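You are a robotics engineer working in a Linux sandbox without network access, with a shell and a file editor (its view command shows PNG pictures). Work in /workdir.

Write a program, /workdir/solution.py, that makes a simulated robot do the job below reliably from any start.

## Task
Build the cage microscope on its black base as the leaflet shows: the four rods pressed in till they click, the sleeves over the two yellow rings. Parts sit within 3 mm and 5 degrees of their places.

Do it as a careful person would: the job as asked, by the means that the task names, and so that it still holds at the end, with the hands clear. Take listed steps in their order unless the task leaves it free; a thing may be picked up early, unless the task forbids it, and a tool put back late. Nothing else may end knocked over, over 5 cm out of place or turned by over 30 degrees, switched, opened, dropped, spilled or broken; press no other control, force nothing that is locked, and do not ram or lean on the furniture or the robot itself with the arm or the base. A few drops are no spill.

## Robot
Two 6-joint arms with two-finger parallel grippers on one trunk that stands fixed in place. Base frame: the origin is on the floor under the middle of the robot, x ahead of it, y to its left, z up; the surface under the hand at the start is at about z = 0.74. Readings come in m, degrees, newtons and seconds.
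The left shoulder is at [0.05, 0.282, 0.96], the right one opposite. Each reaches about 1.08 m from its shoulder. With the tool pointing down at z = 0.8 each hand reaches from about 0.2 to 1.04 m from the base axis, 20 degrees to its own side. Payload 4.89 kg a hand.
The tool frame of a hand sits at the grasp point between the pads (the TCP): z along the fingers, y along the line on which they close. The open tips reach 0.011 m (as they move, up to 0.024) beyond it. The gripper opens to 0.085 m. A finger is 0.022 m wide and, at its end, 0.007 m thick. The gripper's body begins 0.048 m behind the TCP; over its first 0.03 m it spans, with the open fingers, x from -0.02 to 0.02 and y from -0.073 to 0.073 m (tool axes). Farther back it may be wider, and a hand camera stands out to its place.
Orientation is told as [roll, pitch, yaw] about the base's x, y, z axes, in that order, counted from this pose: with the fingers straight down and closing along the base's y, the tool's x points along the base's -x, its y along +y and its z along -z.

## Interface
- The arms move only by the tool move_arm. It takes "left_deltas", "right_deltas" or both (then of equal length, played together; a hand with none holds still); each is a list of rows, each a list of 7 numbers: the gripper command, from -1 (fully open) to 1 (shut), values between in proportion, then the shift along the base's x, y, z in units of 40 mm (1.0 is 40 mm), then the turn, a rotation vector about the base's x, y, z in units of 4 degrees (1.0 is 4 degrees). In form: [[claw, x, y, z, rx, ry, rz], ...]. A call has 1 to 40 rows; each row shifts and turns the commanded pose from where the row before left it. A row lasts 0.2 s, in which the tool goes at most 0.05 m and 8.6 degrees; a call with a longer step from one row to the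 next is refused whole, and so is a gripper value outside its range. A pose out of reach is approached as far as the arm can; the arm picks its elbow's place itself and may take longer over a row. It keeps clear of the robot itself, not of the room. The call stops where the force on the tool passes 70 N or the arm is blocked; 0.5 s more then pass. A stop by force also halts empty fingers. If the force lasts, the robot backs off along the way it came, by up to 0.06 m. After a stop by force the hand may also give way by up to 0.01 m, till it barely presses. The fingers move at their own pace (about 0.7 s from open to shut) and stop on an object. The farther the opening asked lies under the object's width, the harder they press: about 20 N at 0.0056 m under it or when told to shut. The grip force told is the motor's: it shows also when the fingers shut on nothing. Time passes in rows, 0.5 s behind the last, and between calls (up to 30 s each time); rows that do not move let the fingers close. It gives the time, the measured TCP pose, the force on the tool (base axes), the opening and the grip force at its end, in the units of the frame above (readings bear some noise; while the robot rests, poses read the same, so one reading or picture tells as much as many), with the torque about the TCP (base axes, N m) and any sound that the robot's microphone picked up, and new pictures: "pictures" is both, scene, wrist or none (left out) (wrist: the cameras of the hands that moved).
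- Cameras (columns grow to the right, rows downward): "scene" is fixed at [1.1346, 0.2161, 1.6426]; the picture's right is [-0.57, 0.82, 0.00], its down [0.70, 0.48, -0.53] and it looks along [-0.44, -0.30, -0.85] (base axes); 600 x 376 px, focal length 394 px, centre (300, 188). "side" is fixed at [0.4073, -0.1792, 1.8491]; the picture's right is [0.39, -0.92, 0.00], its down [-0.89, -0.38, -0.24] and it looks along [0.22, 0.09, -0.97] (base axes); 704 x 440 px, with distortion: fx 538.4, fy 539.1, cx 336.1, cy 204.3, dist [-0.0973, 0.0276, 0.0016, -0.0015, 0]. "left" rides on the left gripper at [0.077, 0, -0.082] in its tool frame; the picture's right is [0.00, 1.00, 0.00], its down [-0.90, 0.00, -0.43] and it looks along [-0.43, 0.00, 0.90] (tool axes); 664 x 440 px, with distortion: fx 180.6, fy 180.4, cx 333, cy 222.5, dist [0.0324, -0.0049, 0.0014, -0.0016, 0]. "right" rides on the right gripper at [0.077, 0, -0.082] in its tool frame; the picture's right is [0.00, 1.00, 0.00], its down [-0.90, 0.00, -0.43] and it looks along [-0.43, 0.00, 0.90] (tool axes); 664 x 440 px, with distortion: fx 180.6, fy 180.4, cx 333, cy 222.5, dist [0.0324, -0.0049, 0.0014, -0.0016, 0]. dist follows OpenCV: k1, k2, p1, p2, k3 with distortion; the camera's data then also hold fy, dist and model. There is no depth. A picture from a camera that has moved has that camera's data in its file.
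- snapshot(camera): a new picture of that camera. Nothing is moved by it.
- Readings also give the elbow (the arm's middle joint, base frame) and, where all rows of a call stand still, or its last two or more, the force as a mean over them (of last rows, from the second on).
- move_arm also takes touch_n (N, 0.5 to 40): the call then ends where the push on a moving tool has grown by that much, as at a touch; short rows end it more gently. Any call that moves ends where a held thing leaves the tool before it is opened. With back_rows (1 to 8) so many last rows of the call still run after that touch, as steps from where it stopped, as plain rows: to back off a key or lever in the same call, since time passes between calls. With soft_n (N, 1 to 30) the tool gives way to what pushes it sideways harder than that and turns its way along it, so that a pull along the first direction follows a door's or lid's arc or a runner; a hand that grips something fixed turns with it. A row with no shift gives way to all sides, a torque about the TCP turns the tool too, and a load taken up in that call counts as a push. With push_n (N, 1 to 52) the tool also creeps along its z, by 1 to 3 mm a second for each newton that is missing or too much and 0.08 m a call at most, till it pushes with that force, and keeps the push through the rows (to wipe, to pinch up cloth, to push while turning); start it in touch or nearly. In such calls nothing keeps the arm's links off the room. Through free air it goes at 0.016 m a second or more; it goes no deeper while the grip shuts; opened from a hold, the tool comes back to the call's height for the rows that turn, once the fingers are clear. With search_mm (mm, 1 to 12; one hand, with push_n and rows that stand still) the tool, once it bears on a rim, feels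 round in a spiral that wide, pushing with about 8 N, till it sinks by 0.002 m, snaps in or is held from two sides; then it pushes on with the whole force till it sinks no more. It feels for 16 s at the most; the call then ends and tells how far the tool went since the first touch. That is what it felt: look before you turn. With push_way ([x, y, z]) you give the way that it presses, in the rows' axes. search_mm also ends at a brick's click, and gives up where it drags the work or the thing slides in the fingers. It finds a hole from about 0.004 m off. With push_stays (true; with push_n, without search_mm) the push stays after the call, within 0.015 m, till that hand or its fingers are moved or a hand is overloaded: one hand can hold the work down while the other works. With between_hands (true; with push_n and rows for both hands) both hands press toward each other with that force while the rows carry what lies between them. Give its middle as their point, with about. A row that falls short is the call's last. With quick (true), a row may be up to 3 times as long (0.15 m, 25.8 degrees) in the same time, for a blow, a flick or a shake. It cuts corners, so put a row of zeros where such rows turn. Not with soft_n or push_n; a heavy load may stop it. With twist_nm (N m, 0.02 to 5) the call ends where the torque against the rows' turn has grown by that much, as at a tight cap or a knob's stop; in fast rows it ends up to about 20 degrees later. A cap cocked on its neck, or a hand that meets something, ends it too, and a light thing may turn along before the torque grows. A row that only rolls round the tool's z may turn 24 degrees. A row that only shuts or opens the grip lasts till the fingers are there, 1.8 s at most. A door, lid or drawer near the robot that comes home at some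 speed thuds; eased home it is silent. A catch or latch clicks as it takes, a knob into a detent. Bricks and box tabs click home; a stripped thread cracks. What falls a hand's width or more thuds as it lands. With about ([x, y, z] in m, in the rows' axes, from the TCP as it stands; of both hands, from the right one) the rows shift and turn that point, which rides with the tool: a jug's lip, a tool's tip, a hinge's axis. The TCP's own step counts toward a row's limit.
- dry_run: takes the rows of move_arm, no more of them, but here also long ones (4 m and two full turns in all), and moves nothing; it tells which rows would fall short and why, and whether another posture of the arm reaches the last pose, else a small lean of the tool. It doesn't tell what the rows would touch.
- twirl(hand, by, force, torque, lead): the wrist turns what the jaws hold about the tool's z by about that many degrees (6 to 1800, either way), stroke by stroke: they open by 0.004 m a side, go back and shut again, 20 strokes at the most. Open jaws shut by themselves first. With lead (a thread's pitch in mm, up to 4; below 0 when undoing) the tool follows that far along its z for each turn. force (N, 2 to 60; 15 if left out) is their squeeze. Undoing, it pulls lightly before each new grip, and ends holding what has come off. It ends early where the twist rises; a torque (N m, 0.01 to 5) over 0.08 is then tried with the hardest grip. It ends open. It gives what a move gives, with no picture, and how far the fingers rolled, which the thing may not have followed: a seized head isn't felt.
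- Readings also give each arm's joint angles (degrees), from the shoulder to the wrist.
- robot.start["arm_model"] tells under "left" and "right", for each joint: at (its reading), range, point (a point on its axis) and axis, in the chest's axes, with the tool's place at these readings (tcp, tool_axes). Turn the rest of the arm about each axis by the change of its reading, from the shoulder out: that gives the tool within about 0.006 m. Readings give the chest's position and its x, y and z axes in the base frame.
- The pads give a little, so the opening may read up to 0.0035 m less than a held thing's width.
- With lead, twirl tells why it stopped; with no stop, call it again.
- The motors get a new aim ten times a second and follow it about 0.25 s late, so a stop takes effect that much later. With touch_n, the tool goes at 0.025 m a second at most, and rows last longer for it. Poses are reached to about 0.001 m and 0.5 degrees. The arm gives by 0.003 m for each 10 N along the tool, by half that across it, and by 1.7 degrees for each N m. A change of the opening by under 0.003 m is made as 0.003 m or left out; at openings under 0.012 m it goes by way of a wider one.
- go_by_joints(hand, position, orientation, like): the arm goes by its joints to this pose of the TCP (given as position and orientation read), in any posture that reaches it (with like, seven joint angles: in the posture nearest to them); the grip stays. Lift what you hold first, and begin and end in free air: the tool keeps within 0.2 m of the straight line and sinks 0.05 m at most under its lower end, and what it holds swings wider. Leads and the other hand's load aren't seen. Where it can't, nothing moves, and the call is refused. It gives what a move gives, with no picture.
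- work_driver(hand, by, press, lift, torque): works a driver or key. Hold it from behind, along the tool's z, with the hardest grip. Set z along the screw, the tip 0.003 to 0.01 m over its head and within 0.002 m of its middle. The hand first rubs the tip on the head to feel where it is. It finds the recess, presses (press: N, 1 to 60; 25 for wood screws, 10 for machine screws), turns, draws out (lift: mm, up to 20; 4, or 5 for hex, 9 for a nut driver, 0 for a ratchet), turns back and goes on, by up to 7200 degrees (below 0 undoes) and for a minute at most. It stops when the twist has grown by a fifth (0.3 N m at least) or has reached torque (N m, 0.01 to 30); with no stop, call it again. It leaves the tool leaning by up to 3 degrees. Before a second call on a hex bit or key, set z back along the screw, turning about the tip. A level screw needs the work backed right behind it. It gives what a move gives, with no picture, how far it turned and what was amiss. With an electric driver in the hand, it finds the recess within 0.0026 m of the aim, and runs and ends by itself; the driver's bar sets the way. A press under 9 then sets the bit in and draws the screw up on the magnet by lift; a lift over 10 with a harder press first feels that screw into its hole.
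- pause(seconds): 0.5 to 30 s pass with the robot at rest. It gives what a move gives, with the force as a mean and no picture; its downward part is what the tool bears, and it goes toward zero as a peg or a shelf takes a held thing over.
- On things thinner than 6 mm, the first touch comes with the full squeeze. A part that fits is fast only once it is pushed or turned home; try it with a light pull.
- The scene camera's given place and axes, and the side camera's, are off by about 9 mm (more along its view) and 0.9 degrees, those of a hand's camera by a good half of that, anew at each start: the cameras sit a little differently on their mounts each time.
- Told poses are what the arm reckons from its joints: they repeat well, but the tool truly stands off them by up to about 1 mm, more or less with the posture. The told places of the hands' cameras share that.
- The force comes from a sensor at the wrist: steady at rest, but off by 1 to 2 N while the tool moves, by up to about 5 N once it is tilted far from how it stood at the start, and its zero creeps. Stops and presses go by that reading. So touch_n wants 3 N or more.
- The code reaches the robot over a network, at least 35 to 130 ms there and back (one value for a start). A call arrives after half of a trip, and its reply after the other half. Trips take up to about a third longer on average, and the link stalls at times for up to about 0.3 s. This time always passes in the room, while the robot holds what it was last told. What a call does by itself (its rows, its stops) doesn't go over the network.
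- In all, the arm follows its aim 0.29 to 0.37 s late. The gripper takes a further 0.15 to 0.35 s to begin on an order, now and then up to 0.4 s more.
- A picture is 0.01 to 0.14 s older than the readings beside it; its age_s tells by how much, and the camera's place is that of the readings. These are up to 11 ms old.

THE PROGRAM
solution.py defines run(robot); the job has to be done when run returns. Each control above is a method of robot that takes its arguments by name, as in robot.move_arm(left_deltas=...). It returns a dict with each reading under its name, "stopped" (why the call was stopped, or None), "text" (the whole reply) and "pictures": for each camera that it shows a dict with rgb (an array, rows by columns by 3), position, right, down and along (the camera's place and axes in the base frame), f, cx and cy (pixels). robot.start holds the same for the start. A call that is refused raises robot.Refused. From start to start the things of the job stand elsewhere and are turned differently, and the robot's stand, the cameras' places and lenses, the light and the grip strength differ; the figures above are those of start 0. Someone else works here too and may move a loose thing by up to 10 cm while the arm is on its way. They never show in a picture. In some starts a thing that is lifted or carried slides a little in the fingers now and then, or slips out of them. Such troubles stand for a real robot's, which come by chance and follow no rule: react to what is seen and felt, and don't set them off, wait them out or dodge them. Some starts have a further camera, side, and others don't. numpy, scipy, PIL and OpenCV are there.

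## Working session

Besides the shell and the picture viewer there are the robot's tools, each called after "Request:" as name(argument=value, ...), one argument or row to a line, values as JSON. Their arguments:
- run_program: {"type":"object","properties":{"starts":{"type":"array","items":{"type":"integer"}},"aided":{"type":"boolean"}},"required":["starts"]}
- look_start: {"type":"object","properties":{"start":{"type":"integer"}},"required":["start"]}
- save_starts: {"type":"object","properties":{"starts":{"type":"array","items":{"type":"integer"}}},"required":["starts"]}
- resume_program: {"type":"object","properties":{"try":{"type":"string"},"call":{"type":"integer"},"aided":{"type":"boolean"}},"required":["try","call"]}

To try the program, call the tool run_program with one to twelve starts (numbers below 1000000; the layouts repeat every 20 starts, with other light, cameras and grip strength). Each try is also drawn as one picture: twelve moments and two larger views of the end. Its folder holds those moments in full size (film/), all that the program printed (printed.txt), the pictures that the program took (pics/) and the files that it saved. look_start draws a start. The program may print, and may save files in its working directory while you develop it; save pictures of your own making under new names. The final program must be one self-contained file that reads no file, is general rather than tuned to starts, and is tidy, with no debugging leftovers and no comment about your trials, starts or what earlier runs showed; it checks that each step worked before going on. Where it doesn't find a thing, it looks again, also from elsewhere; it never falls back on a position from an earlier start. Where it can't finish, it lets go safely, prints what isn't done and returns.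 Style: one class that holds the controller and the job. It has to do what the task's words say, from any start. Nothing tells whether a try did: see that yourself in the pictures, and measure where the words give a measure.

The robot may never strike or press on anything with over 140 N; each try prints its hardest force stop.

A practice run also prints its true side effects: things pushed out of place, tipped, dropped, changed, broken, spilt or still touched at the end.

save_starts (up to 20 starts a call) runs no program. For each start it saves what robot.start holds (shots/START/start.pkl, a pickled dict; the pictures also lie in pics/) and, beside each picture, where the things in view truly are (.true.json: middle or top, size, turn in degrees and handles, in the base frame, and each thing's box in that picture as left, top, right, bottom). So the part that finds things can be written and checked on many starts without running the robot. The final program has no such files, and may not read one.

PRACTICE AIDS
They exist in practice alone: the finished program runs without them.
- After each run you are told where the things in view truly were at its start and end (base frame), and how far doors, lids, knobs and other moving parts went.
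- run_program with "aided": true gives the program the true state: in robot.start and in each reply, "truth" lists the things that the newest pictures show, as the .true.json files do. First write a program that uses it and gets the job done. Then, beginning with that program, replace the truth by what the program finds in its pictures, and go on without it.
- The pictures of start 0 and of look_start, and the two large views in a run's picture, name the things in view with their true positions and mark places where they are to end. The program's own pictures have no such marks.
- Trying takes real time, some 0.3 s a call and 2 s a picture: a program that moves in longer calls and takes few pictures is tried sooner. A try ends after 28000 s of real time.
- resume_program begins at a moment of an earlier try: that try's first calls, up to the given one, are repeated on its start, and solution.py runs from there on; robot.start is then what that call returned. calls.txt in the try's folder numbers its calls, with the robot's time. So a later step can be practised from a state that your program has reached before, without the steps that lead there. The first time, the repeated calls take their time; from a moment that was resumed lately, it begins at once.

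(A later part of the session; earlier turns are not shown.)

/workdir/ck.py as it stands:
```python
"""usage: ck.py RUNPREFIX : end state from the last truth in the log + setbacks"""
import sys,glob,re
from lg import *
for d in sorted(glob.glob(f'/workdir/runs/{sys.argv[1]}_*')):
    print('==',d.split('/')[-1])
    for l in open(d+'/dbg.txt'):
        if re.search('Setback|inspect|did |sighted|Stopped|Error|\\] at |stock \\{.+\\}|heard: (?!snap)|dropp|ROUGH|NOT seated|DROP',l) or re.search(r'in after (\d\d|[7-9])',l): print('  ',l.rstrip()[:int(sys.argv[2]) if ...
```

Request:
run_program(
  starts=[54,55,56,57,58,59,60,61,62,63,64,65],
  aided=true,
)

```text
start 54: the program ran to its end; ended at 1082 s after 466 calls; force stops 0; side effects: none; picture: runs/032_start54/film.png
truly, at the start (base frame, m): lamp puck middle [0.765, -0.319, 0.753], turned -73.0 degrees; opal diffuser middle [0.503, -0.297, 0.745], turned -7.0 degrees; short cage sleeve middle [0.701, 0.323, 0.752], turned -22.0 degrees; short cage sleeve middle [0.745, 0.092, 0.752], turned 13.0 degrees; green cage plate middle [0.53, 0.119, 0.745], turned 46.0 degrees; short cage sleeve middle [0.569, 0.23, 0.752], turned 153.0 degrees; short cage sleeve middle [0.501, -0.143, 0.752], turned -9.0 degrees; red cage plate middle [0.725, 0.166, 0.745], turned -83.0 degrees; long cage sleeve middle [0.515, 0.227, 0.757], turned 176.0 degrees; long cage sleeve middle [0.654, 0.368, 0.757], turned 60.0 degrees; blue cage plate middle [0.647, 0.127, 0.745], turned -10.0 degrees; specimen cell middle [0.72, -0.125, 0.747], turned 115.0 degrees; cage objective middle [0.692, -0.329, 0.756], turned -75.0 degrees; draw tube middle [0.728, 0.054, 0.755], turned 107.0 degrees; cage eyepiece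 middle [0.563, -0.098, 0.76], turned -113.0 degrees; eyepiece cover middle [0.574, 0.04, 0.746], turned 21.0 degrees
truly, at the end (base frame, m): lamp puck middle [0.665, -0.02, 0.758], turned -73.0 degrees; opal diffuser middle [0.666, -0.02, 0.768], turned -7.0 degrees; short cage sleeve middle [0.645, 0.0, 0.807], turned -70.0 degrees; short cage sleeve middle [0.685, -0.041, 0.772], turned 37.0 degrees; green cage plate middle [0.665, -0.02, 0.79], turned 90.0 degrees; short cage sleeve middle [0.685, -0.04, 0.807], turned 51.0 degrees; short cage sleeve middle [0.645, 0.0, 0.772], turned -59.0 degrees; red cage plate middle [0.665, -0.02, 0.825], turned -90.0 degrees; long cage sleeve middle [0.685, -0.04, 0.847], turned 131.0 degrees; long cage sleeve middle [0.645, -0.001, 0.847], turned 14.0 degrees; blue cage plate middle [0.665, -0.021, 0.87], turned 0.0 degrees; specimen cell middle [0.665, -0.02, 0.796], turned 116.0 degrees; cage objective middle [0.665, -0.02, 0.825], turned -74.0 degrees; draw tube middle [0.665, -0.02, 0.888], turned 34.0 degrees; cage eyepiece middle [0.665, -0.02, 0.917], turned -114.0 degrees; eyepiece cover middle [0.665, -0.02, 0.934], turned 36.0 degrees
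[281 s11] Setback: the fingers missed the short sleeve.
The microscope is built.
cpu 77

start 55: the program ran to its end; ended at 1106 s after 522 calls; force stops 0; side effects: none; picture: runs/032_start55/film.png
truly, at the start (base frame, m): lamp puck middle [0.476, 0.109, 0.753], turned 16.0 degrees; opal diffuser middle [0.49, 0.028, 0.745], turned -176.0 degrees; short cage sleeve middle [0.682, 0.006, 0.752], turned 152.0 degrees; short cage sleeve middle [0.476, -0.02, 0.752], turned 14.0 degrees; green cage plate middle [0.515, -0.252, 0.745], turned -148.0 degrees; short cage sleeve middle [0.444, 0.22, 0.752], turned 97.0 degrees; short cage sleeve middle [0.57, 0.282, 0.752], turned -18.0 degrees; red cage plate middle [0.641, 0.08, 0.745], turned 15.0 degrees; long cage sleeve middle [0.437, 0.153, 0.757], turned 102.0 degrees; long cage sleeve middle [0.651, -0.204, 0.757], turned 71.0 degrees; blue cage plate middle [0.574, 0.355, 0.745], turned 92.0 degrees; specimen cell middle [0.691, -0.423, 0.747], turned 78.0 degrees; cage objective middle [0.56, -0.399, 0.756], turned 149.0 degrees; draw tube middle [0.542, -0.001, 0.767], turned -72.0 degrees; cage eyepiece middle [0.702, -0.246, 0.76], turned -86.0 degrees; eyepiece cover middle [0.5, -0.136, 0.746], turned -118.0 degrees
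truly, at the end (base frame, m): lamp puck middle [0.615, -0.07, 0.758], turned 15.0 degrees; opal diffuser middle [0.615, -0.071, 0.768], turned -126.0 degrees; short cage sleeve middle [0.635, -0.09, 0.773], turned -135.0 degrees; short cage sleeve middle [0.595, -0.05, 0.772], turned -29.0 degrees; green cage plate middle [0.615, -0.07, 0.79], turned 179.0 degrees; short cage sleeve middle [0.635, -0.09, 0.807], turned 55.0 degrees; short cage sleeve middle [0.595, -0.05, 0.807], turned -61.0 degrees; red cage plate middle [0.615, -0.07, 0.825], turned 0.0 degrees; long cage sleeve middle [0.595, -0.05, 0.847], turned 57.0 degrees; long cage sleeve middle [0.635, -0.09, 0.847], turned 26.0 degrees; blue cage plate middle [0.615, -0.07, 0.87], turned 0.0 degrees; specimen cell middle [0.615, -0.07, 0.796], turned 79.0 degrees; cage objective middle [0.615, -0.069, 0.825], turned 148.0 degrees; draw tube middle [0.615, -0.07, 0.888], turned -72.0 degrees; cage eyepiece middle [0.615, -0.07, 0.917], turned -86.0 degrees; eyepiece cover middle [0.615, -0.07, 0.934], turned -118.0 degrees
[94 s2] Setback: stopped in row 8 (left hand): the held thing left the tool; the commanded pose is now the measured on
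[183 s4] Setback: stopped in row 9 (left hand): the held thing left the tool; the commanded pose is now the measured on
[442 s16] Setback: stopped in row 8 (left hand): the held thing left the tool; the commanded pose is now the measured on
The microscope is built.
cpu 53

start 56: the program ran to its end; ended at 1116 s after 526 calls; force stops 0; side effects: none; picture: runs/032_start56/film.png
truly, at the start (base frame, m): lamp puck middle [0.44, -0.069, 0.753], turned 98.0 degrees; opal diffuser middle [0.419, -0.019, 0.745], turned 124.0 degrees; short cage sleeve middle [0.515, -0.175, 0.752], turned 147.0 degrees; short cage sleeve middle [0.698, -0.053, 0.752], turned -41.0 degrees; green cage plate middle [0.668, 0.182, 0.745], turned 168.0 degrees; short cage sleeve middle [0.548, 0.147, 0.752], turned -32.0 degrees; short cage sleeve middle [0.504, 0.184, 0.752], turned 10.0 degrees; red cage plate middle [0.511, 0.35, 0.745], turned 140.0 degrees; long cage sleeve middle [0.568, 0.07, 0.757], turned 171.0 degrees; long cage sleeve middle [0.486, 0.096, 0.757], turned 24.0 degrees; blue cage plate middle [0.497, 0.04, 0.745], turned -82.0 degrees; specimen cell middle [0.477, -0.349, 0.747], turned 104.0 degrees; cage objective middle [0.648, 0.053, 0.756], turned 137.0 degrees; draw tube middle [0.538, -0.116, 0.767], turned 96.0 degrees; cage eyepiece middle [0.486, -0.068, 0.76], turned 75.0 degrees; eyepiece cover middle [0.657, -0.145, 0.746], turned -128.0 degrees
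truly, at the end (base frame, m): lamp puck middle [0.615, -0.02, 0.758], turned 99.0 degrees; opal diffuser middle [0.615, -0.02, 0.768], turned 124.0 degrees; short cage sleeve middle [0.635, -0.041, 0.807], turned 78.0 degrees; short cage sleeve middle [0.635, -0.04, 0.772], turned -120.0 degrees; green cage plate middle [0.615, -0.02, 0.79], turned 180.0 degrees; short cage sleeve middle [0.595, -0.001, 0.772], turned -80.0 degrees; short cage sleeve middle [0.595, -0.001, 0.807], turned -34.0 degrees; red cage plate middle [0.615, -0.02, 0.825], turned 180.0 degrees; long cage sleeve middle [0.635, -0.041, 0.847], turned 141.0 degrees; long cage sleeve middle [0.595, -0.001, 0.847], turned -21.0 degrees; blue cage plate middle [0.615, -0.02, 0.87], turned -90.0 degrees; specimen cell middle [0.615, -0.02, 0.796], turned 101.0 degrees; cage objective middle [0.615, -0.02, 0.825], turned 152.0 degrees; draw tube middle [0.615, -0.021, 0.888], turned 96.0 degrees; cage eyepiece middle [0.615, -0.021, 0.917], turned 75.0 degrees; eyepiece cover middle [0.615, -0.021, 0.934], turned -128.0 degrees
[133 s4] Setback: stopped in row 14 (left hand): the held thing left the tool; the commanded pose is now the measured o
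[262 s8] Setback: the fingers missed the green plate.
[350 s12] Setback: stopped in row 3 (left hand): the held thing left the tool; the commanded pose is now the measured on
[372 s12] Setback: stopped in row 3 (left hand): the held thing left the tool; the commanded pose is now the measured on
The microscope is built.
cpu 56

start 57: the program ran to its end; ended at 896 s after 410 calls; force stops 0; side effects: none; picture: runs/032_start57/film.png
truly, at the start (base frame, m): lamp puck middle [0.628, -0.144, 0.753], turned 62.0 degrees; opal diffuser middle [0.622, -0.082, 0.745], turned 106.0 degrees; short cage sleeve middle [0.683, 0.062, 0.752], turned 25.0 degrees; short cage sleeve middle [0.847, -0.045, 0.752], turned 95.0 degrees; green cage plate middle [0.644, 0.192, 0.745], turned 147.0 degrees; short cage sleeve middle [0.624, 0.261, 0.752], turned -89.0 degrees; short cage sleeve middle [0.668, -0.014, 0.752], turned -156.0 degrees; red cage plate middle [0.803, 0.172, 0.745], turned -80.0 degrees; long cage sleeve middle [0.789, 0.378, 0.757], turned -178.0 degrees; long cage sleeve middle [0.584, 0.0, 0.757], turned -169.0 degrees; blue cage plate middle [0.831, 0.088, 0.745], turned 27.0 degrees; specimen cell middle [0.782, -0.364, 0.747], turned -139.0 degrees; cage objective middle [0.604, -0.244, 0.756], turned 30.0 degrees; draw tube middle [0.656, -0.222, 0.767], turned -99.0 degrees; cage eyepiece middle [0.693, -0.127, 0.76], turned -141.0 degrees; eyepiece cover middle [0.817, -0.134, 0.746], turned -9.0 degrees
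truly, at the end (base frame, m): lamp puck middle [0.765, -0.021, 0.758], turned 61.0 degrees; opal diffuser middle [0.766, -0.02, 0.768], turned 105.0 degrees; short cage sleeve middle [0.745, 0.0, 0.772], turned -9.0 degrees; short cage sleeve middle [0.785, -0.04, 0.807], turned 99.0 degrees; green cage plate middle [0.765, -0.021, 0.79], turned -180.0 degrees; short cage sleeve middle [0.745, 0.0, 0.807], turned -133.0 degrees; short cage sleeve middle [0.785, -0.04, 0.772], turned 169.0 degrees; red cage plate middle [0.765, -0.02, 0.825], turned -90.0 degrees; long cage sleeve middle [0.745, 0.0, 0.847], turned 137.0 degrees; long cage sleeve middle [0.785, -0.04, 0.847], turned 146.0 degrees; blue cage plate middle [0.765, -0.02, 0.87], turned 90.0 degrees; specimen cell middle [0.765, -0.021, 0.796], turned -143.0 degrees; cage objective middle [0.765, -0.021, 0.825], turned 31.0 degrees; draw tube middle [0.765, -0.02, 0.888], turned -100.0 degrees; cage eyepiece middle [0.765, -0.021, 0.917], turned -141.0 degrees; eyepiece cover middle [0.765, -0.021, 0.934], turned -10.0 degrees
The microscope is built.
cpu 32

start 58: the program ran to its end; ended at 1058 s after 506 calls; force stops 0; side effects: none; picture: runs/032_start58/film.png
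truly, at the start (base frame, m): lamp puck middle [0.515, -0.313, 0.753], turned 61.0 degrees; opal diffuser middle [0.502, -0.004, 0.745], turned -142.0 degrees; short cage sleeve middle [0.721, 0.014, 0.752], turned 83.0 degrees; short cage sleeve middle [0.709, -0.09, 0.752], turned -45.0 degrees; green cage plate middle [0.626, 0.14, 0.745], turned 67.0 degrees; short cage sleeve middle [0.468, 0.049, 0.752], turned -22.0 degrees; short cage sleeve middle [0.647, -0.154, 0.752], turned 166.0 degrees; red cage plate middle [0.715, 0.111, 0.745], turned 173.0 degrees; long cage sleeve middle [0.444, 0.269, 0.757], turned 113.0 degrees; long cage sleeve middle [0.549, -0.055, 0.757], turned 158.0 degrees; blue cage plate middle [0.72, 0.216, 0.745], turned -147.0 degrees; specimen cell middle [0.448, -0.252, 0.747], turned 2.0 degrees; cage objective middle [0.441, -0.096, 0.756], turned 61.0 degrees; draw tube middle [0.526, -0.116, 0.767], turned 40.0 degrees; cage eyepiece middle [0.53, -0.21, 0.76], turned -132.0 degrees; eyepiece cover middle [0.681, -0.202, 0.746], turned -110.0 degrees
truly, at the end (base frame, m): lamp puck middle [0.615, -0.021, 0.758], turned 60.0 degrees; opal diffuser middle [0.615, -0.021, 0.768], turned -143.0 degrees; short cage sleeve middle [0.635, -0.04, 0.772], turned 72.0 degrees; short cage sleeve middle [0.595, -0.001, 0.772], turned -91.0 degrees; green cage plate middle [0.615, -0.021, 0.79], turned 90.0 degrees; short cage sleeve middle [0.595, 0.0, 0.807], turned -66.0 degrees; short cage sleeve middle [0.635, -0.041, 0.807], turned 124.0 degrees; red cage plate middle [0.615, -0.02, 0.825], turned -180.0 degrees; long cage sleeve middle [0.595, 0.0, 0.847], turned 55.0 degrees; long cage sleeve middle [0.635, -0.04, 0.847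], turned 129.0 degrees; blue cage plate middle [0.615, -0.02, 0.87], turned -180.0 degrees; specimen cell middle [0.615, -0.02, 0.796], turned 1.0 degrees; cage objective middle [0.615, -0.02, 0.825], turned 61.0 degrees; draw tube middle [0.615, -0.02, 0.888], turned 39.0 degrees; cage eyepiece middle [0.615, -0.02, 0.917], turned -132.0 degrees; eyepiece cover middle [0.615, -0.02, 0.934], turned -110.0 degrees
[99 s2] Setback: stopped in row 10 (left hand): the held thing left the tool; the commanded pose is now the measured o
[407 s15] Setback: stopped in row 6 (left hand): the held thing left the tool; the commanded pose is now the measured on
The microscope is built.
cpu 46

start 59: the program ran to its end; ended at 854 s after 394 calls; force stops 0; side effects: none; picture: runs/032_start59/film.png
truly, at the start (base frame, m): lamp puck middle [0.555, -0.251, 0.753], turned -56.0 degrees; opal diffuser middle [0.519, -0.315, 0.745], turned -37.0 degrees; short cage sleeve middle [0.528, -0.001, 0.752], turned 39.0 degrees; short cage sleeve middle [0.675, 0.316, 0.752], turned -64.0 degrees; green cage plate middle [0.698, 0.067, 0.745], turned -166.0 degrees; short cage sleeve middle [0.742, -0.206, 0.752], turned -155.0 degrees; short cage sleeve middle [0.487, 0.126, 0.752], turned 10.0 degrees; red cage plate middle [0.762, 0.287, 0.745], turned -11.0 degrees; long cage sleeve middle [0.635, 0.273, 0.757], turned 97.0 degrees; long cage sleeve middle [0.679, 0.275, 0.757], turned 18.0 degrees; blue cage plate middle [0.562, 0.143, 0.745], turned 168.0 degrees; specimen cell middle [0.529, 0.047, 0.747], turned -62.0 degrees; cage objective middle [0.518, -0.071, 0.756], turned 128.0 degrees; draw tube middle [0.579, -0.091, 0.767], turned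 -49.0 degrees; cage eyepiece middle [0.753, -0.285, 0.76], turned 102.0 degrees; eyepiece cover middle [0.711, -0.431, 0.746], turned -120.0 degrees
truly, at the end (base frame, m): lamp puck middle [0.665, -0.07, 0.758], turned -56.0 degrees; opal diffuser middle [0.665, -0.071, 0.768], turned -36.0 degrees; short cage sleeve middle [0.685, -0.09, 0.772], turned -26.0 degrees; short cage sleeve middle [0.645, -0.05, 0.807], turned -106.0 degrees; green cage plate middle [0.665, -0.07, 0.79], turned 180.0 degrees; short cage sleeve middle [0.645, -0.05, 0.772], turned 166.0 degrees; short cage sleeve middle [0.685, -0.09, 0.807], turned -33.0 degrees; red cage plate middle [0.665, -0.07, 0.825], turned -90.0 degrees; long cage sleeve middle [0.685, -0.09, 0.847], turned -24.0 degrees; long cage sleeve middle [0.645, -0.05, 0.847], turned -102.0 degrees; blue cage plate middle [0.665, -0.07, 0.87], turned -180.0 degrees; specimen cell middle [0.665, -0.07, 0.796], turned -56.0 degrees; cage objective middle [0.665, -0.07, 0.825], turned 128.0 degrees; draw tube middle [0.665, -0.071, 0.888], turned -49.0 degrees; cage eyepiece middle [0.665, -0.071, 0.917], turned 102.0 degrees; eyepiece cover middle [0.665, -0.071, 0.934], turned -121.0 degrees
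The microscope is built.
cpu 33

start 60: the program ran to its end; ended at 1124 s after 504 calls; force stops 0; side effects: none; picture: runs/032_start60/film.png
truly, at the start (base frame, m): lamp puck middle [0.804, -0.368, 0.753], turned 24.0 degrees; opal diffuser middle [0.731, -0.004, 0.745], turned 6.0 degrees; short cage sleeve middle [0.841, -0.233, 0.752], turned 119.0 degrees; short cage sleeve middle [0.644, 0.25, 0.752], turned -80.0 degrees; green cage plate middle [0.822, 0.097, 0.745], turned -43.0 degrees; short cage sleeve middle [0.846, -0.2, 0.752], turned 170.0 degrees; short cage sleeve middle [0.884, -0.021, 0.752], turned 52.0 degrees; red cage plate middle [0.659, 0.079, 0.745], turned 147.0 degrees; long cage sleeve middle [0.68, 0.233, 0.757], turned 70.0 degrees; long cage sleeve middle [0.582, -0.152, 0.757], turned 22.0 degrees; blue cage plate middle [0.845, 0.252, 0.745], turned -26.0 degrees; specimen cell middle [0.659, -0.469, 0.747], turned 109.0 degrees; cage objective middle [0.564, -0.095, 0.756], turned -129.0 degrees; draw tube middle [0.715, -0.478, 0.755], turned 174.0 degrees; cage eyepiece middle [0.658, -0.194, 0.76], turned 101.0 degrees; eyepiece cover middle [0.835, -0.025, 0.746], turned -154.0 degrees
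truly, at the end (base frame, m): lamp puck middle [0.765, -0.12, 0.758], turned 27.0 degrees; opal diffuser middle [0.765, -0.12, 0.768], turned 21.0 degrees; short cage sleeve middle [0.745, -0.1, 0.772], turned 66.0 degrees; short cage sleeve middle [0.745, -0.1, 0.807], turned -124.0 degrees; green cage plate middle [0.765, -0.12, 0.79], turned 0.0 degrees; short cage sleeve middle [0.785, -0.14, 0.773], turned 60.0 degrees; short cage sleeve middle [0.785, -0.14, 0.807], turned 11.0 degrees; red cage plate middle [0.765, -0.12, 0.825], turned 180.0 degrees; long cage sleeve middle [0.745, -0.1, 0.847], turned 23.0 degrees; long cage sleeve middle [0.785, -0.14, 0.847], turned -23.0 degrees; blue cage plate middle [0.765, -0.12, 0.87], turned -90.0 degrees; specimen cell middle [0.765, -0.12, 0.796], turned 104.0 degrees; cage objective middle [0.765, -0.12, 0.825], turned -129.0 degrees; draw tube middle [0.765, -0.12, 0.888], turned 94.0 degrees; cage eyepiece middle [0.765, -0.121, 0.917], turned 102.0 degrees; eyepiece cover middle [0.765, -0.12, 0.934], turned -154.0 degrees
[253 s10] Setback: the short sleeve sticks above its seat.
[401 s16] Setback: the blue plate does not go in.
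[414 s16] Setback: stopped in row 3 (left hand): the held thing left the tool; the commanded pose is now the measured on
The microscope is built.
cpu 73

start 61: the program ran to its end; ended at 1371 s after 627 calls; force stops 0; side effects: none; picture: runs/032_start61/film.png
truly, at the start (base frame, m): lamp puck middle [0.575, -0.411, 0.753], turned 133.0 degrees; opal diffuser middle [0.5, -0.347, 0.745], turned 0.0 degrees; short cage sleeve middle [0.622, -0.01, 0.752], turned 104.0 degrees; short cage sleeve middle [0.543, 0.078, 0.752], turned -165.0 degrees; green cage plate middle [0.519, -0.073, 0.745], turned -176.0 degrees; short cage sleeve middle [0.57, -0.238, 0.752], turned 150.0 degrees; short cage sleeve middle [0.572, 0.22, 0.752], turned 129.0 degrees; red cage plate middle [0.685, 0.218, 0.745], turned -86.0 degrees; long cage sleeve middle [0.614, -0.087, 0.757], turned 116.0 degrees; long cage sleeve middle [0.603, 0.072, 0.757], turned -122.0 degrees; blue cage plate middle [0.684, 0.048, 0.745], turned 32.0 degrees; specimen cell middle [0.531, -0.285, 0.747], turned 135.0 degrees; cage objective middle [0.676, -0.053, 0.756], turned -145.0 degrees; draw tube middle [0.57, -0.153, 0.767], turned -30.0 degrees; cage eyepiece middle [0.492, -0.139, 0.76], turned -85.0 degrees; eyepiece cover middle [0.66, -0.542, 0.746], turned -30.0 degrees
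truly, at the end (base frame, m): lamp puck middle [0.665, -0.171, 0.758], turned 133.0 degrees; opal diffuser middle [0.665, -0.171, 0.768], turned 0.0 degrees; short cage sleeve middle [0.645, -0.15, 0.772], turned 53.0 degrees; short cage sleeve middle [0.685, -0.19, 0.807], turned 147.0 degrees; green cage plate middle [0.665, -0.17, 0.79], turned -90.0 degrees; short cage sleeve middle [0.685, -0.19, 0.772], turned 87.0 degrees; short cage sleeve middle [0.645, -0.151, 0.807], turned 80.0 degrees; red cage plate middle [0.665, -0.17, 0.825], turned -90.0 degrees; long cage sleeve middle [0.685, -0.191, 0.847], turned 131.0 degrees; long cage sleeve middle [0.645, -0.15, 0.847], turned -167.0 degrees; blue cage plate middle [0.665, -0.17, 0.87], turned 0.0 degrees; specimen cell middle [0.665, -0.17, 0.796], turned 134.0 degrees; cage objective middle [0.666, -0.17, 0.825], turned 79.0 degrees; draw tube middle [0.665, -0.17, 0.888], turned -30.0 degrees; cage eyepiece middle [0.665, -0.17, 0.917], turned -85.0 degrees; eyepiece cover middle [0.665, -0.171, 0.934], turned -30.0 degrees
[90 s2] Setback: stopped in row 14 (left hand): the held thing left the tool; the commanded pose is now the measured o
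[127 s2] Setback: stopped in row 5 (left hand): the held thing left the tool; the commanded pose is now the measured on
[153 s2] Setback: something is in the way to the rod.
[383 s12] Setback: the fingers missed the red plate.
[411 s12] Setback: the red plate sticks above its seat.
[413 s12] Setback: stopped in row 15 (left hand): the held thing left the tool; the commanded pose is now the measured o
[453 s13] Setback: something is in the way to the objective.
[549 s16] Setback: stopped in row 5 (left hand): the held thing left the tool; the commanded pose is now the measured on
The microscope is built.
cpu 96

start 62: the program ran to its end; ended at 994 s after 460 calls; force stops 0; side effects: none; picture: runs/032_start62/film.png
truly, at the start (base frame, m): lamp puck middle [0.714, -0.186, 0.753], turned 134.0 degrees; opal diffuser middle [0.44, -0.162, 0.745], turned -155.0 degrees; short cage sleeve middle [0.485, 0.113, 0.752], turned -161.0 degrees; short cage sleeve middle [0.594, 0.079, 0.752], turned 70.0 degrees; green cage plate middle [0.489, -0.236, 0.745], turned -105.0 degrees; short cage sleeve middle [0.649, 0.213, 0.752], turned -82.0 degrees; short cage sleeve middle [0.54, -0.076, 0.752], turned -30.0 degrees; red cage plate middle [0.604, -0.001, 0.745], turned 128.0 degrees; long cage sleeve middle [0.548, 0.062, 0.757], turned -80.0 degrees; long cage sleeve middle [0.637, -0.077, 0.757], turned -153.0 degrees; blue cage plate middle [0.474, 0.033, 0.745], turned 77.0 degrees; specimen cell middle [0.497, -0.389, 0.747], turned -39.0 degrees; cage objective middle [0.522, -0.304, 0.756], turned 78.0 degrees; draw tube middle [0.68, -0.284, 0.767], turned -77.0 degrees; cage eyepiece middle [0.711, -0.391, 0.76], turned 30.0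 degrees; eyepiece cover middle [0.469, -0.081, 0.746], turned 37.0 degrees
truly, at the end (base frame, m): lamp puck middle [0.615, -0.17, 0.758], turned 133.0 degrees; opal diffuser middle [0.616, -0.17, 0.768], turned -155.0 degrees; short cage sleeve middle [0.635, -0.19, 0.807], turned 153.0 degrees; short cage sleeve middle [0.595, -0.15, 0.772], turned 28.0 degrees; green cage plate middle [0.615, -0.17, 0.79], turned -90.0 degrees; short cage sleeve middle [0.595, -0.15, 0.807], turned -124.0 degrees; short cage sleeve middle [0.635, -0.19, 0.772], turned -83.0 degrees; red cage plate middle [0.615, -0.17, 0.825], turned 90.0 degrees; long cage sleeve middle [0.595, -0.15, 0.847], turned -125.0 degrees; long cage sleeve middle [0.635, -0.19, 0.847], turned -123.0 degrees; blue cage plate middle [0.615, -0.17, 0.87], turned 90.0 degrees; specimen cell middle [0.615, -0.17, 0.796], turned -33.0 degrees; cage objective middle [0.614, -0.17, 0.825], turned -101.0 degrees; draw tube middle [0.615, -0.171, 0.888], turned -77.0 degrees; cage eyepiece middle [0.615, -0.171, 0.917], turned 31.0 degrees; eyepiece cover middle [0.615, -0.17, 0.934], turned 36.0 degrees
[285 s13] Setback: the objective is not where it was.
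[305 s13] Setback: the fingers missed the objective.
The microscope is built.
cpu 55

start 63: the program ran to its end; ended at 1651 s after 747 calls; force stops 1, the hardest at 70 N; side effects: none; picture: runs/032_start63/film.png
truly, at the start (base frame, m): lamp puck middle [0.658, -0.32, 0.753], turned 80.0 degrees; opal diffuser middle [0.68, -0.247, 0.745], turned -77.0 degrees; short cage sleeve middle [0.531, -0.062, 0.752], turned -87.0 degrees; short cage sleeve middle [0.531, -0.24, 0.752], turned -15.0 degrees; green cage plate middle [0.584, 0.063, 0.745], turned -81.0 degrees; short cage sleeve middle [0.432, 0.193, 0.752], turned -81.0 degrees; short cage sleeve middle [0.501, 0.007, 0.752], turned 104.0 degrees; red cage plate middle [0.66, 0.282, 0.745], turned -20.0 degrees; long cage sleeve middle [0.526, -0.105, 0.757], turned -66.0 degrees; long cage sleeve middle [0.726, 0.111, 0.757], turned 42.0 degrees; blue cage plate middle [0.689, 0.004, 0.745], turned -72.0 degrees; specimen cell middle [0.706, -0.431, 0.747], turned 46.0 degrees; cage objective middle [0.481, -0.044, 0.756], turned 110.0 degrees; draw tube middle [0.644, -0.421, 0.767], turned 31.0 degrees; cage eyepiece middle [0.465, -0.343, 0.76], turned 128.0 degrees; eyepiece cover middle [0.51, -0.167, 0.746], turned -135.0 degrees
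truly, at the end (base frame, m): lamp puck middle [0.615, -0.12, 0.758], turned 80.0 degrees; opal diffuser middle [0.616, -0.12, 0.768], turned -77.0 degrees; short cage sleeve middle [0.635, -0.14, 0.772], turned -155.0 degrees; short cage sleeve middle [0.449, -0.293, 0.752], turned -26.0 degrees; green cage plate middle [0.615, -0.12, 0.79], turned -89.0 degrees; short cage sleeve middle [0.595, -0.1, 0.772], turned 48.0 degrees; red cage plate middle [0.66, 0.282, 0.745], turned -20.0 degrees; long cage sleeve middle [0.526, -0.105, 0.757], turned -66.0 degrees; long cage sleeve middle [0.726, 0.111, 0.757], turned 42.0 degrees; blue cage plate middle [0.689, 0.004, 0.745], turned -72.0 degrees; specimen cell middle [0.706, -0.431, 0.747], turned 46.0 degrees; cage objective middle [0.481, -0.044, 0.756], turned 110.0 degrees; draw tube middle [0.644, -0.421, 0.767], turned 31.0 degrees; cage eyepiece middle [0.465, -0.343, 0.76], turned 128.0 degrees; eyepiece cover middle [0.51, -0.167, 0.746], turned -135.0 degrees; cage rod middle [0.635, -0.14, 0.813], turned -135.0 degrees
[139 s4] Setback: stopped in row 10 (left hand): the held thing left the tool; the commanded pose is now the measured o
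[240 s7] Setback: the short sleeve is not where it was.
[290 s8] Setback: stopped in row 1 (left hand): the force on the tool passed its limit at 70 N (the readings are from a
[471 s8] Setback: the green plate has left the fingers.
[577 s8] Setback: the green plate is not where it was.
Stopped: no green plate is to be seen. Not done: green plate, cell, short sleeve, short sleeve, red plate, objective, long sleeve, long sleeve, blue plate, dra
cpu 93

start 64: the program ran to its end; ended at 920 s after 434 calls; force stops 0; side effects: none; picture: runs/032_start64/film.png
truly, at the start (base frame, m): lamp puck middle [0.572, 0.055, 0.753], turned 62.0 degrees; opal diffuser middle [0.571, -0.357, 0.745], turned 42.0 degrees; short cage sleeve middle [0.81, 0.201, 0.752], turned 173.0 degrees; short cage sleeve middle [0.628, -0.294, 0.752], turned -168.0 degrees; green cage plate middle [0.59, 0.372, 0.745], turned -64.0 degrees; short cage sleeve middle [0.766, 0.213, 0.752], turned 88.0 degrees; short cage sleeve middle [0.725, 0.169, 0.752], turned -56.0 degrees; red cage plate middle [0.576, -0.021, 0.745], turned -8.0 degrees; long cage sleeve middle [0.622, 0.09, 0.757], turned 123.0 degrees; long cage sleeve middle [0.797, 0.029, 0.757], turned -32.0 degrees; blue cage plate middle [0.797, 0.381, 0.745], turned 147.0 degrees; specimen cell middle [0.624, 0.039, 0.747], turned 5.0 degrees; cage objective middle [0.798, -0.043, 0.756], turned 128.0 degrees; draw tube middle [0.627, -0.087, 0.767], turned 169.0 degrees; cage eyepiece middle [0.749, -0.143, 0.76], turned -174.0 degrees; eyepiece cover middle [0.773, -0.292, 0.746], turned 131.0 degrees
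truly, at the end (base frame, m): lamp puck middle [0.715, -0.02, 0.758], turned 57.0 degrees; opal diffuser middle [0.715, -0.02, 0.768], turned 41.0 degrees; short cage sleeve middle [0.735, -0.04, 0.807], turned 125.0 degrees; short cage sleeve middle [0.695, 0.0, 0.807], turned 146.0 degrees; green cage plate middle [0.715, -0.02, 0.79], turned -90.0 degrees; short cage sleeve middle [0.695, 0.0, 0.773], turned 32.0 degrees; short cage sleeve middle [0.735, -0.04, 0.772], turned -98.0 degrees; red cage plate middle [0.715, -0.02, 0.825], turned 0.0 degrees; long cage sleeve middle [0.695, 0.0, 0.847], turned 78.0 degrees; long cage sleeve middle [0.735, -0.04, 0.847], turned -47.0 degrees; blue cage plate middle [0.715, -0.02, 0.87], turned -180.0 degrees; specimen cell middle [0.715, -0.02, 0.796], turned 11.0 degrees; cage objective middle [0.715, -0.02, 0.825], turned 8.0 degrees; draw tube middle [0.715, -0.021, 0.888], turned 169.0 degrees; cage eyepiece middle [0.715, -0.021, 0.917], turned -170.0 degrees; eyepiece cover middle [0.716, -0.021, 0.934], turned 130.0 degrees
[189 s7] Setback: the fingers missed the short sleeve.
[291 s12] Setback: stopped in row 6 (right hand): the held thing left the tool; the commanded pose is now the measured o
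The microscope is built.
cpu 49

start 65: the program ran to its end; ended at 902 s after 410 calls; force stops 0; side effects: none; picture: runs/032_start65/film.png
truly, at the start (base frame, m): lamp puck middle [0.698, -0.24, 0.753], turned 121.0 degrees; opal diffuser middle [0.701, -0.184, 0.745], turned -146.0 degrees; short cage sleeve middle [0.505, -0.056, 0.752], turned -62.0 degrees; short cage sleeve middle [0.503, -0.322, 0.752], turned 128.0 degrees; green cage plate middle [0.459, 0.018, 0.745], turned 83.0 degrees; short cage sleeve middle [0.48, 0.093, 0.752], turned -35.0 degrees; short cage sleeve middle [0.734, 0.162, 0.752], turned 43.0 degrees; red cage plate middle [0.607, 0.063, 0.745], turned 161.0 degrees; long cage sleeve middle [0.649, -0.005, 0.757], turned -148.0 degrees; long cage sleeve middle [0.531, 0.019, 0.757], turned -28.0 degrees; blue cage plate middle [0.694, 0.063, 0.745], turned 0.0 degrees; specimen cell middle [0.573, -0.005, 0.747], turned 17.0 degrees; cage objective middle [0.443, -0.235, 0.756], turned 58.0 degrees; draw tube middle [0.471, -0.125, 0.767], turned -137.0 degrees; cage eyepiece middle [0.495, -0.211, 0.76], turned 8.0 degrees; eyepiece cover middle [0.642, -0.487, 0.746], turned -82.0 degrees
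truly, at the end (base frame, m): lamp puck middle [0.615, -0.12, 0.758], turned 121.0 degrees; opal diffuser middle [0.616, -0.12, 0.768], turned -146.0 degrees; short cage sleeve middle [0.635, -0.14, 0.772], turned -70.0 degrees; short cage sleeve middle [0.595, -0.1, 0.772], turned 63.0 degrees; green cage plate middle [0.615, -0.12, 0.79], turned 90.0 degrees; short cage sleeve middle [0.635, -0.14, 0.807], turned -79.0 degrees; short cage sleeve middle [0.595, -0.1, 0.807], turned -2.0 degrees; red cage plate middle [0.615, -0.12, 0.825], turned 180.0 degrees; long cage sleeve middle [0.635, -0.14, 0.847], turned 167.0 degrees; long cage sleeve middle [0.595, -0.1, 0.847], turned -73.0 degrees; blue cage plate middle [0.615, -0.12, 0.87], turned 0.0 degrees; specimen cell middle [0.615, -0.12, 0.796], turned 11.0 degrees; cage objective middle [0.615, -0.12, 0.825], turned 58.0 degrees; draw tube middle [0.615, -0.12, 0.888], turned -137.0 degrees; cage eyepiece middle [0.615, -0.121, 0.917], turned 9.0 degrees; eyepiece cover middle [0.615, -0.12, 0.934], turned -82.0 degrees
The microscope is built.
cpu 38
```

```bash
cd /workdir && sed -n '/^\[22[0-9] /,$p' runs/032_start63/dbg.txt | grep -v "decoy\|stock" | cut -c1-230 | head -50; echo; python3 ck.py 032 200 | sed -n '/start60/,/start62/p' | grep -v "decoy\|stock"
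```

```text
[225 t487 l] picked  short sleeve [530.6 -62.1 752.5 -15.    0.    0. ] [-15.   0.   0.] [-0.2 -0.  35.2] 14.0
[229 t496 l]   in after 0 [ 0.4 -0.2] [-0.2 -0.  35.2]
[231 t504 l]   down False -0.6 [-0.4  0.4  0.4]
[240 s7] Setback: the short sleeve is not where it was.
[254 t551 r] inspect short sleeve [ 448.1 -292.8  752.5    0.     0.     0. ] s0.84 e0 -> short sleeve [ 448.3 -293.   752.5    0.     0.     0. ] s0.89 e71
[254 t551 r] did recover [ 448.1 -292.8  817.    80.     0.     0. ] short sleeve [ 448.3 -293.   752.5    0.     0.     0. ] s0.89 e71
[262 t570 l] picked  short sleeve [500.6   6.3 752.5   0.    0.    0. ] [0. 0. 0.] [-0.3 -0.  34.8] 14.0
[268 t584 l]   in after 2 [0.1 0.1] [-0.3 -0.  34.8]
[270 t592 l]   down False -0.6 [-0.4  0.1  0.1]
[280 t609 l] picked  green plate [583.8  62.6 745.    9.1   0.    0. ] [9.1 0.  0. ] [ 0.3  0.  22.3] 54.0
[287 t626 l]   in after 3 [-0.2 -0. ] [ 0.3  0.  22.3]
[289 t633 l]   down False 1.0 [-0.7 -0.2  0.5]
[290 t634 l] at [ 615.8 -121.5  836.    -0.    -0.2   -0.2] ['fit_part'] [-1.2 -0.3  2.3] 59.2 []
[290 s8] Setback: stopped in row 1 (left hand): the force on the tool passed its limit at 70 N (the readings are from after the stop); the commanded pose is now the measured one.
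[338 t728 r] did recover [ 741.4 -150.7  930.     0.     0.     0. ] short sleeve [ 594.9 -100.8  772.5   -0.     0.     0. ] s1.00 e0
[464 t1008 r] inspect green plate [ 605.8 -126.1  765.     1.6    0.     0. ] s0.45 e0 -> green plate [ 616.5 -118.9  783.7    1.3    7.3    8.1] s0.64 e11
[471 s8] Setback: the green plate has left the fingers.
[520 t1138 r] did recover [ 741.4 -150.7  930.     0.     0.     0. ] short sleeve [ 594.9 -100.8  772.5   -0.     0.     0. ] s1.00 e0
[572 t1260 r] inspect green plate [ 610.  -121.5  765.    -1.2    0.     0. ] s0.32 e0 -> green plate [ 618.7 -116.4  775.3    6.5   20.6  -15.8] s0.63 e13
[577 s8] Setback: the green plate is not where it was.
[626 t1377 r] did recover [ 741.4 -150.7  930.     0.     0.     0. ] short sleeve [ 594.9 -100.8  772.5   -0.     0.     0. ] s1.00 e0
Stopped: no green plate is to be seen. Not done: green plate, cell, short sleeve, short sleeve, red plate, objective, long sleeve, long sleeve, blue plate, draw tube, eyepiece, cover
cpu 93

== 032_start60
   [55 t144 r] inspect draw tube [ 715.1 -478.5  754.9  263.3    0.    90. ] s0.94 e0 -> draw tube [ 714.8 -478.   754.9  263.7    0.    90. ] s0.90 e177
   [253 t584 r] at lower_into the short sleeve sticks above its seat [ 784.9 -140.6  910.4  -45.     0.     0. ] True
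   [253 s10] Setback: the short sleeve sticks above its seat.
   [259 t597 r] did set_down [ 625.  -100.3  835.9    0.     0.     0. ] short sleeve [ 624.8 -100.3  752.5    0.     0.     0. ] s0.70 e0
   [259 t597 r] did recover [ 625.  -100.3  835.9    0.     0.     0. ] short sleeve [ 624.8 -100.3  752.5    0.     0.     0. ] s0.70 e0
   [314 t718 l]   in after 8 [-0.3 -0.4] [ 0.4 -0.  22.7]
   [401 t920 l] at lower_into the blue plate does not go in [ 765.6 -119.9  899.7   -0.     0.     0. ] True
   [401 s16] Setback: the blue plate does not go in.
   [407 t933 l] did set_down [ 625.7 -100.3  826.1    0.     0.     0. ] blue plate [ 624.8 -100.3  745.     0.     0.     0. ] s0.70 e0
   [407 t933 l] did recover [ 625.7 -100.3  826.1    0.     0.     0. ] blue plate [ 624.8 -100.3  745.     0.     0.     0. ] s0.70 e0
   [414 t944 l] at [623.8 -99.7 782.2   0.1   0.1  -0.2] ['fit_part', 'pick'] [ 0.6  1.4 -0.4] 36.4 []
   [414 s16] Setback: stopped in row 3 (left hand): the held thing left the tool; the commanded pose is now the measured one.
   [429 t969 l] inspect blue plate [624.1 -98.4 745.    1.1   0.    0. ] s0.96 e0 -> blue plate [623.3 -98.2 745.    0.8   0.    0. ] s0.86 e208
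   [429 t969 l] did recover [624.1 -98.4 817.   80.    0.    0. ] blue plate [623.3 -98.2 745.    0.8   0.    0. ] s0.86 e208
   [457 t1035 r] did set_down [ 601.3 -109.1  855.    60.     0.    55. ] draw tube [ 594.8 -120.3  767.    60.     0.     0. ] s0.70 e0
== 032_start61
   [90 t197 l] at [ 665.7 -114.1  910.4  -33.1    0.3    0.7] ['enter_rod', 'travel'] [ 0.3 -0.3  0.8] 0.0 []
   [90 s2] Setback: stopped in row 14 (left hand): the held thing left the tool; the commanded pose is now the measured one.
   [105 t223 l] inspect rod [691.4 -99.9 759.9 -54.3   3.6  77.8] s0.82 e0 -> rod [690.6 -99.1 760.9 -54.3   4.8  78.2] s0.84 e39
   [105 t223 l] did recover [691.4 -99.9 819.9  80.    0.    0. ] rod [690.6 -99.1 760.9 -54.3   4.8  78.2] s0.84 e39
   [118 t253 l] did set_down [753.6  12.2 830.   60.    0.   11.8] rod [734.6 -20.6 743.   60.    0.  -90. ] s0.70 e0
   [127 t276 l] at [ 715.1    3.   838.8 -105.2   -0.1    0.2] ['hand_over', 'travel'] [ 0.1 -0.2  0.6] 0.0 []
   [127 s2] Setback: stopped in row 5 (left hand): the held thing left the tool; the commanded pose is now the measured one.
   [142 t306 l] inspect rod [ 725.5  -23.1  745.  -114.    -7.1   91.3] s0.68 e0 -> rod [ 726.5  -22.3  743.  -114.8    0.    90. ] s0.75 e37
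   [148 t327 l] inspect objective [ 651.5 -141.5  776.5    0.     0.   180. ] s0.69 e0 -> objective [ 649.  -158.7  772.8  312.6    0.    79. ] s0.46 e14
   [148 t327 l] did recover [ 651.5 -141.5  836.5   80.     0.     0. ] objective [ 649.  -158.7  772.8  312.6    0.    79. ] s0.46 e14
   [153 s2] Setback: something is in the way to the rod.
   [167 t369 l] inspect rod [ 725.9  -21.7  745.2 -114.6    6.4   88.7] s0.73 e0 -> rod [ 726.6  -22.4  743.  -114.7    0.    90. ] s0.75 e38
   [167 t369 l] did recover [725.9 -21.7 817.   80.    0.    0. ] rod [ 726.6  -22.4  743.  -114.7    0.    90. ] s0.75 e38
   [184 t416 r] did hand_over [ 559.    -9.5 1050.9    0.     0.     0. ] objective [ 649.  -158.7  772.8  312.6    0.    79. ] s0.46 e14
   [190 t430 r] sighted [-0.1  0.  97.6] -0.3
   [383 s12] Setback: the fingers missed the red plate.
   [398 t872 l] inspect red plate [779.  192.9 745.    3.8   0.    0. ] s0.97 e0 -> red plate [779.1 193.3 745.    5.1   0.    0. ] s0.88 e113
   [398 t872 l] did recover [ 779.   192.9 1003.    80.     0.     0. ] red plate [779.1 193.3 745.    5.1   0.    0. ] s0.88 e113
   [411 t907 l] at lower_into the red plate sticks above its seat [ 664.4 -171.2  847.6   -0.1    0.     0. ] True
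   [411 s12] Setback: the red plate sticks above its seat.
   [413 t912 l] at [754.6 -51.  781.9   0.1   0.1   0.1] ['recover', 'set_down', 'travel'] [ 0.6  0.4 -0.1] 42.8 []
   [413 s12] Setback: stopped in row 15 (left hand): the held thing left the tool; the commanded pose is now the measured one.
   [429 t948 r] inspect red plate [755.4 -57.1 745.   84.1   0.    0. ] s0.97 e0 -> red plate [754.7 -56.6 745.   84.1   0.    0. ] s0.84 e191
   [429 t948 r] did recover [755.4 -57.1 817.   80.    0.    0. ] red plate [754.7 -56.6 745.   84.1   0.    0. ] s0.84 e191
   [453 s13] Setback: something is in the way to the objective.
   [467 t1049 r] inspect objective [696.5 -33.3 752.8  46.7   0.   79. ] s0.58 e0 -> objective [696.9 -33.5 752.8  45.1   0.   79. ] s0.70 e32
   [467 t1049 r] did recover [696.5 -33.3 817.   80.    0.    0. ] objective [696.9 -33.5 752.8  45.1   0.   79. ] s0.70 e32
   [480 t1085 l] did set_down [744.6 -30.9 834.5  90.    0.    0. ] objective [744.6 -40.6 752.8  90.    0.   79. ] s0.70 e0
   [493 t1118 l] did set_down [744.6 -29.  841.7  90.    0.   44. ] objective [744.6 -40.6 756.5  90.    0.    0. ] s0.70 e0
   [549 t1222 l] at [675.5 -44.6 809.4  18.4   0.   -0.1] ['fit_part', 'travel'] [ 0.2 -0.2 -0.6] 0.0 []
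   [549 t1222 l] at lower_into stopped in row 5 (left hand): the held thing left the tool; the commanded pose is now the measured one [675.5 -44.6 809.4  18.4   0.   -0.1] False
   [549 s16] Setback: stopped in row 5 (left hand): the held thing left the tool; the commanded pose is now the measured one.
   [564 t1247 l] inspect blue plate [680.6  14.7 745.   28.    0.    0. ] s0.87 e0 -> blue plate [680.5  15.4 745.   27.7   0.    0. ] s0.79 e165
   [564 t1247 l] did recover [680.6  14.7 817.   80.    0.    0. ] blue plate [680.5  15.4 745.   27.7   0.    0. ] s0.79 e165
== 032_start62
```

```bash
cd /workdir && grep -n -B8 -A3 "passed its limit" runs/032_start63/calls.txt | cut -c1-260 | head -30; ls runs/032_start63 runs/032_start63/film | head -40; for d in runs/032_* runs/029_*; do grep -A2 "picked  green" $d/dbg.txt | tr '\n' ' ' | sed 's/  */ /g' | cut -c1-230; echo; done
```

```text
runs/032_start63:
calls.txt
dbg.txt
film
film.png
log.pkl
pics
printed.txt
solution.py

runs/032_start63/film:
00_0s.png
01_41s.png
02_119s.png
03_170s.png
04_268s.png
05_381s.png
06_589s.png
07_810s.png
08_1004s.png
09_1182s.png
10_1463s.png
11_1651s.png
[232 t559 l] picked green plate [530.1 119.2 745. -43.8 0. 0. ] [-43.8 0. 0. ] [-0.2 -0. 22.1] 54.1 [236 t569 l] in after 0 [ 0. -0.1] [-0.2 -0. 22.1] [238 t576 l] down False 0.7 [1.1 0.1 0.4] 

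[304 t657 r] picked green plate [ 514.8 -251.7 745. 32. 0. 0. ] [32. 0. 0.] [ 0.2 0. 22.2] 53.8 [308 t667 r] in after 0 [-0. -0.4] [ 0.2 0. 22.2] [310 t674 r] down False 0.5 [ 0. -1. -0.6] 

[284 t616 l] picked green plate [581.2 169.1 745. -8.5 0. 0. ] [-8.5 0. 0. ] [-0.1 0. 22.4] 54.0 [288 t626 l] in after 0 [-0.2 0.2] [-0.1 0. 22.4] [290 t633 l] down True 1.9 [0.6 0.6 0.2] 

[220 t490 l] picked green plate [643.8 191.9 745. -33.1 0. 0. ] [-33.1 0. 0. ] [ 0.4 -0. 22.3] 54.1 [224 t500 l] in after 0 [-0.2 -0.1] [ 0.4 -0. 22.3] [226 t507 l] down False 0.4 [ 0.5 0.3 -0.6] 

[278 t597 l] picked green plate [625.3 139.4 745. -23.3 0. 0. ] [-23.3 0. 0. ] [ 0.2 0. 22.2] 54.0 [282 t606 l] in after 0 [-0. -0.] [ 0.2 0. 22.2] [284 t613 l] down False -0.0 [-0.8 0.2 0. ] 

[210 t466 l] picked green plate [697.5 67.3 745. 14. 0. 0. ] [14. 0. 0.] [-0.1 0. 21.7] 54.0 [214 t475 l] in after 0 [-0.2 -0.3] [-0.1 0. 21.7] [216 t482 l] down False 0.9 [ 0.6 -0.1 2. ] 

[217 t509 l] picked green plate [821.8 97.5 745. -43.5 0. 0. ] [-43.5 0. 0. ] [ 1. -0. 22.2] 54.0 [221 t518 l] in after 0 [-0. -0.2] [ 1. -0. 22.2] [223 t526 l] down True 3.0 [-0.2 1.7 0.9] 

[320 t706 l] picked green plate [519.1 -74.1 745. -85.7 0. 0. ] [-85.7 0. 0. ] [-0.4 -0. 21.7] 54.0 [324 t716 l] in after 0 [-0.1 -0.2] [-0.4 -0. 21.7] [326 t723 l] down False 0.1 [0.1 0. 1.3] 

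[207 t445 r] picked green plate [ 488.1 -236.5 745. -15.6 0. 0. ] [-15.6 0. 0. ] [ 0.4 0. 22. ] 54.1 [211 t454 r] in after 0 [-0.2 0.5] [ 0.4 0. 22. ] [213 t461 r] down False 0.1 [ 0.7 -0.4 0.8] 

[280 t609 l] picked green plate [583.8 62.6 745. 9.1 0. 0. ] [9.1 0. 0. ] [ 0.3 0. 22.3] 54.0 [287 t626 l] in after 3 [-0.2 -0. ] [ 0.3 0. 22.3] [289 t633 l] down False 1.0 [-0.7 -0.2 0.5] 

[227 t491 l] picked green plate [589.6 371.5 745. 26.5 0. 0. ] [26.5 0. 0. ] [ 0.1 -0. 22.5] 54.1 [231 t502 l] in after 0 [-0.1 0.1] [ 0.1 -0. 22.5] [233 t509 l] down False -0.0 [-1.6 -0.6 0.2] 

[220 t497 l] picked green plate [458.9 18.3 745. -6.4 0. 0. ] [-6.4 0. 0. ] [-0.1 0. 22.6] 54.0 [224 t507 l] in after 0 [ 0.3 -0.4] [-0.1 0. 22.6] [226 t514 l] down False 0.7 [0. 0.5 1.4] 

[246 t541 r] picked green plate [815.9 34.4 745. 40.9 0. 0. ] [40.9 0. 0. ] [ 0.2 0. 21.5] 54.0 [250 t550 r] in after 0 [-0.1 -0.2] [ 0.2 0. 21.5] [252 t557 r] down False 0.5 [-1.1 1.1 0. ] 

[245 t550 r] picked green plate [668.5 -3.2 745. 9.4 0. 0. ] [9.4 0. 0. ] [-0.5 -0. 22.4] 54.0 [249 t560 r] in after 0 [ 0.4 -0.1] [-0.5 -0. 22.4] [251 t567 r] down False 1.3 [1.9 0.8 1.5] 

[234 t520 l] picked green plate [800.8 98.5 745. -13.9 0. 0. ] [-13.9 0. 0. ] [ 0.4 0. 22.6] 53.9 [240 t534 l] in after 2 [-0.7 0.2] [ 0.4 0. 22.6] [242 t541 l] down True 1.6 [ 1. -0.2 0.2] 

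[250 t536 l] picked green plate [589.1 138.3 745. 11. 0. 0. ] [11. 0. 0.] [ 0. 0. 22.6] 54.1 [254 t545 l] in after 0 [0. 0.6] [ 0. 0. 22.6] [256 t552 l] down True 0.7 [-0.5 0.2 -0.5] 

[242 t519 l] picked green plate [528.9 -38.5 745. -17.4 0. 0. ] [-17.4 0. 0. ] [ 0.2 -0. 22.1] 54.0 [250 t538 l] in after 4 [-0.9 -0.1] [ 0.2 -0. 22.1] [252 t545 l] down True 1.0 [ 0. -1.6 -1.4] 

[227 t514 l] picked green plate [445.9 382.2 745. -28.9 0. 0. ] [-28.9 0. 0. ] [ 0. -0. 22.2] 54.1 [231 t525 l] in after 0 [-0. 0.1] [ 0. -0. 22.2] [233 t532 l] down False 0.6 [1. 0.1 0.7] 

[204 t440 l] picked green plate [574.4 319. 745. -15.1 0. 0. ] [-15.1 0. 0. ] [-0.3 0. 22. ] 54.0 [208 t451 l] in after 0 [-0.2 0.1] [-0.3 0. 22. ] [210 t458 l] down False 1.4 [-0.5 0. 1.4] 

[208 t470 l] picked green plate [701.9 214.3 745. -80.1 0. 0. ] [-80.1 0. 0. ] [ 0.2 -0. 21.8] 54.0 [209 t471 l] at [678.3 150.7 784.2 -58.3 0.2 0.1] ['fit_part', 'travel'] [-0.1 1. -0.1] 0.0 [209 s8] Setback: stopped in row 5 (le
```

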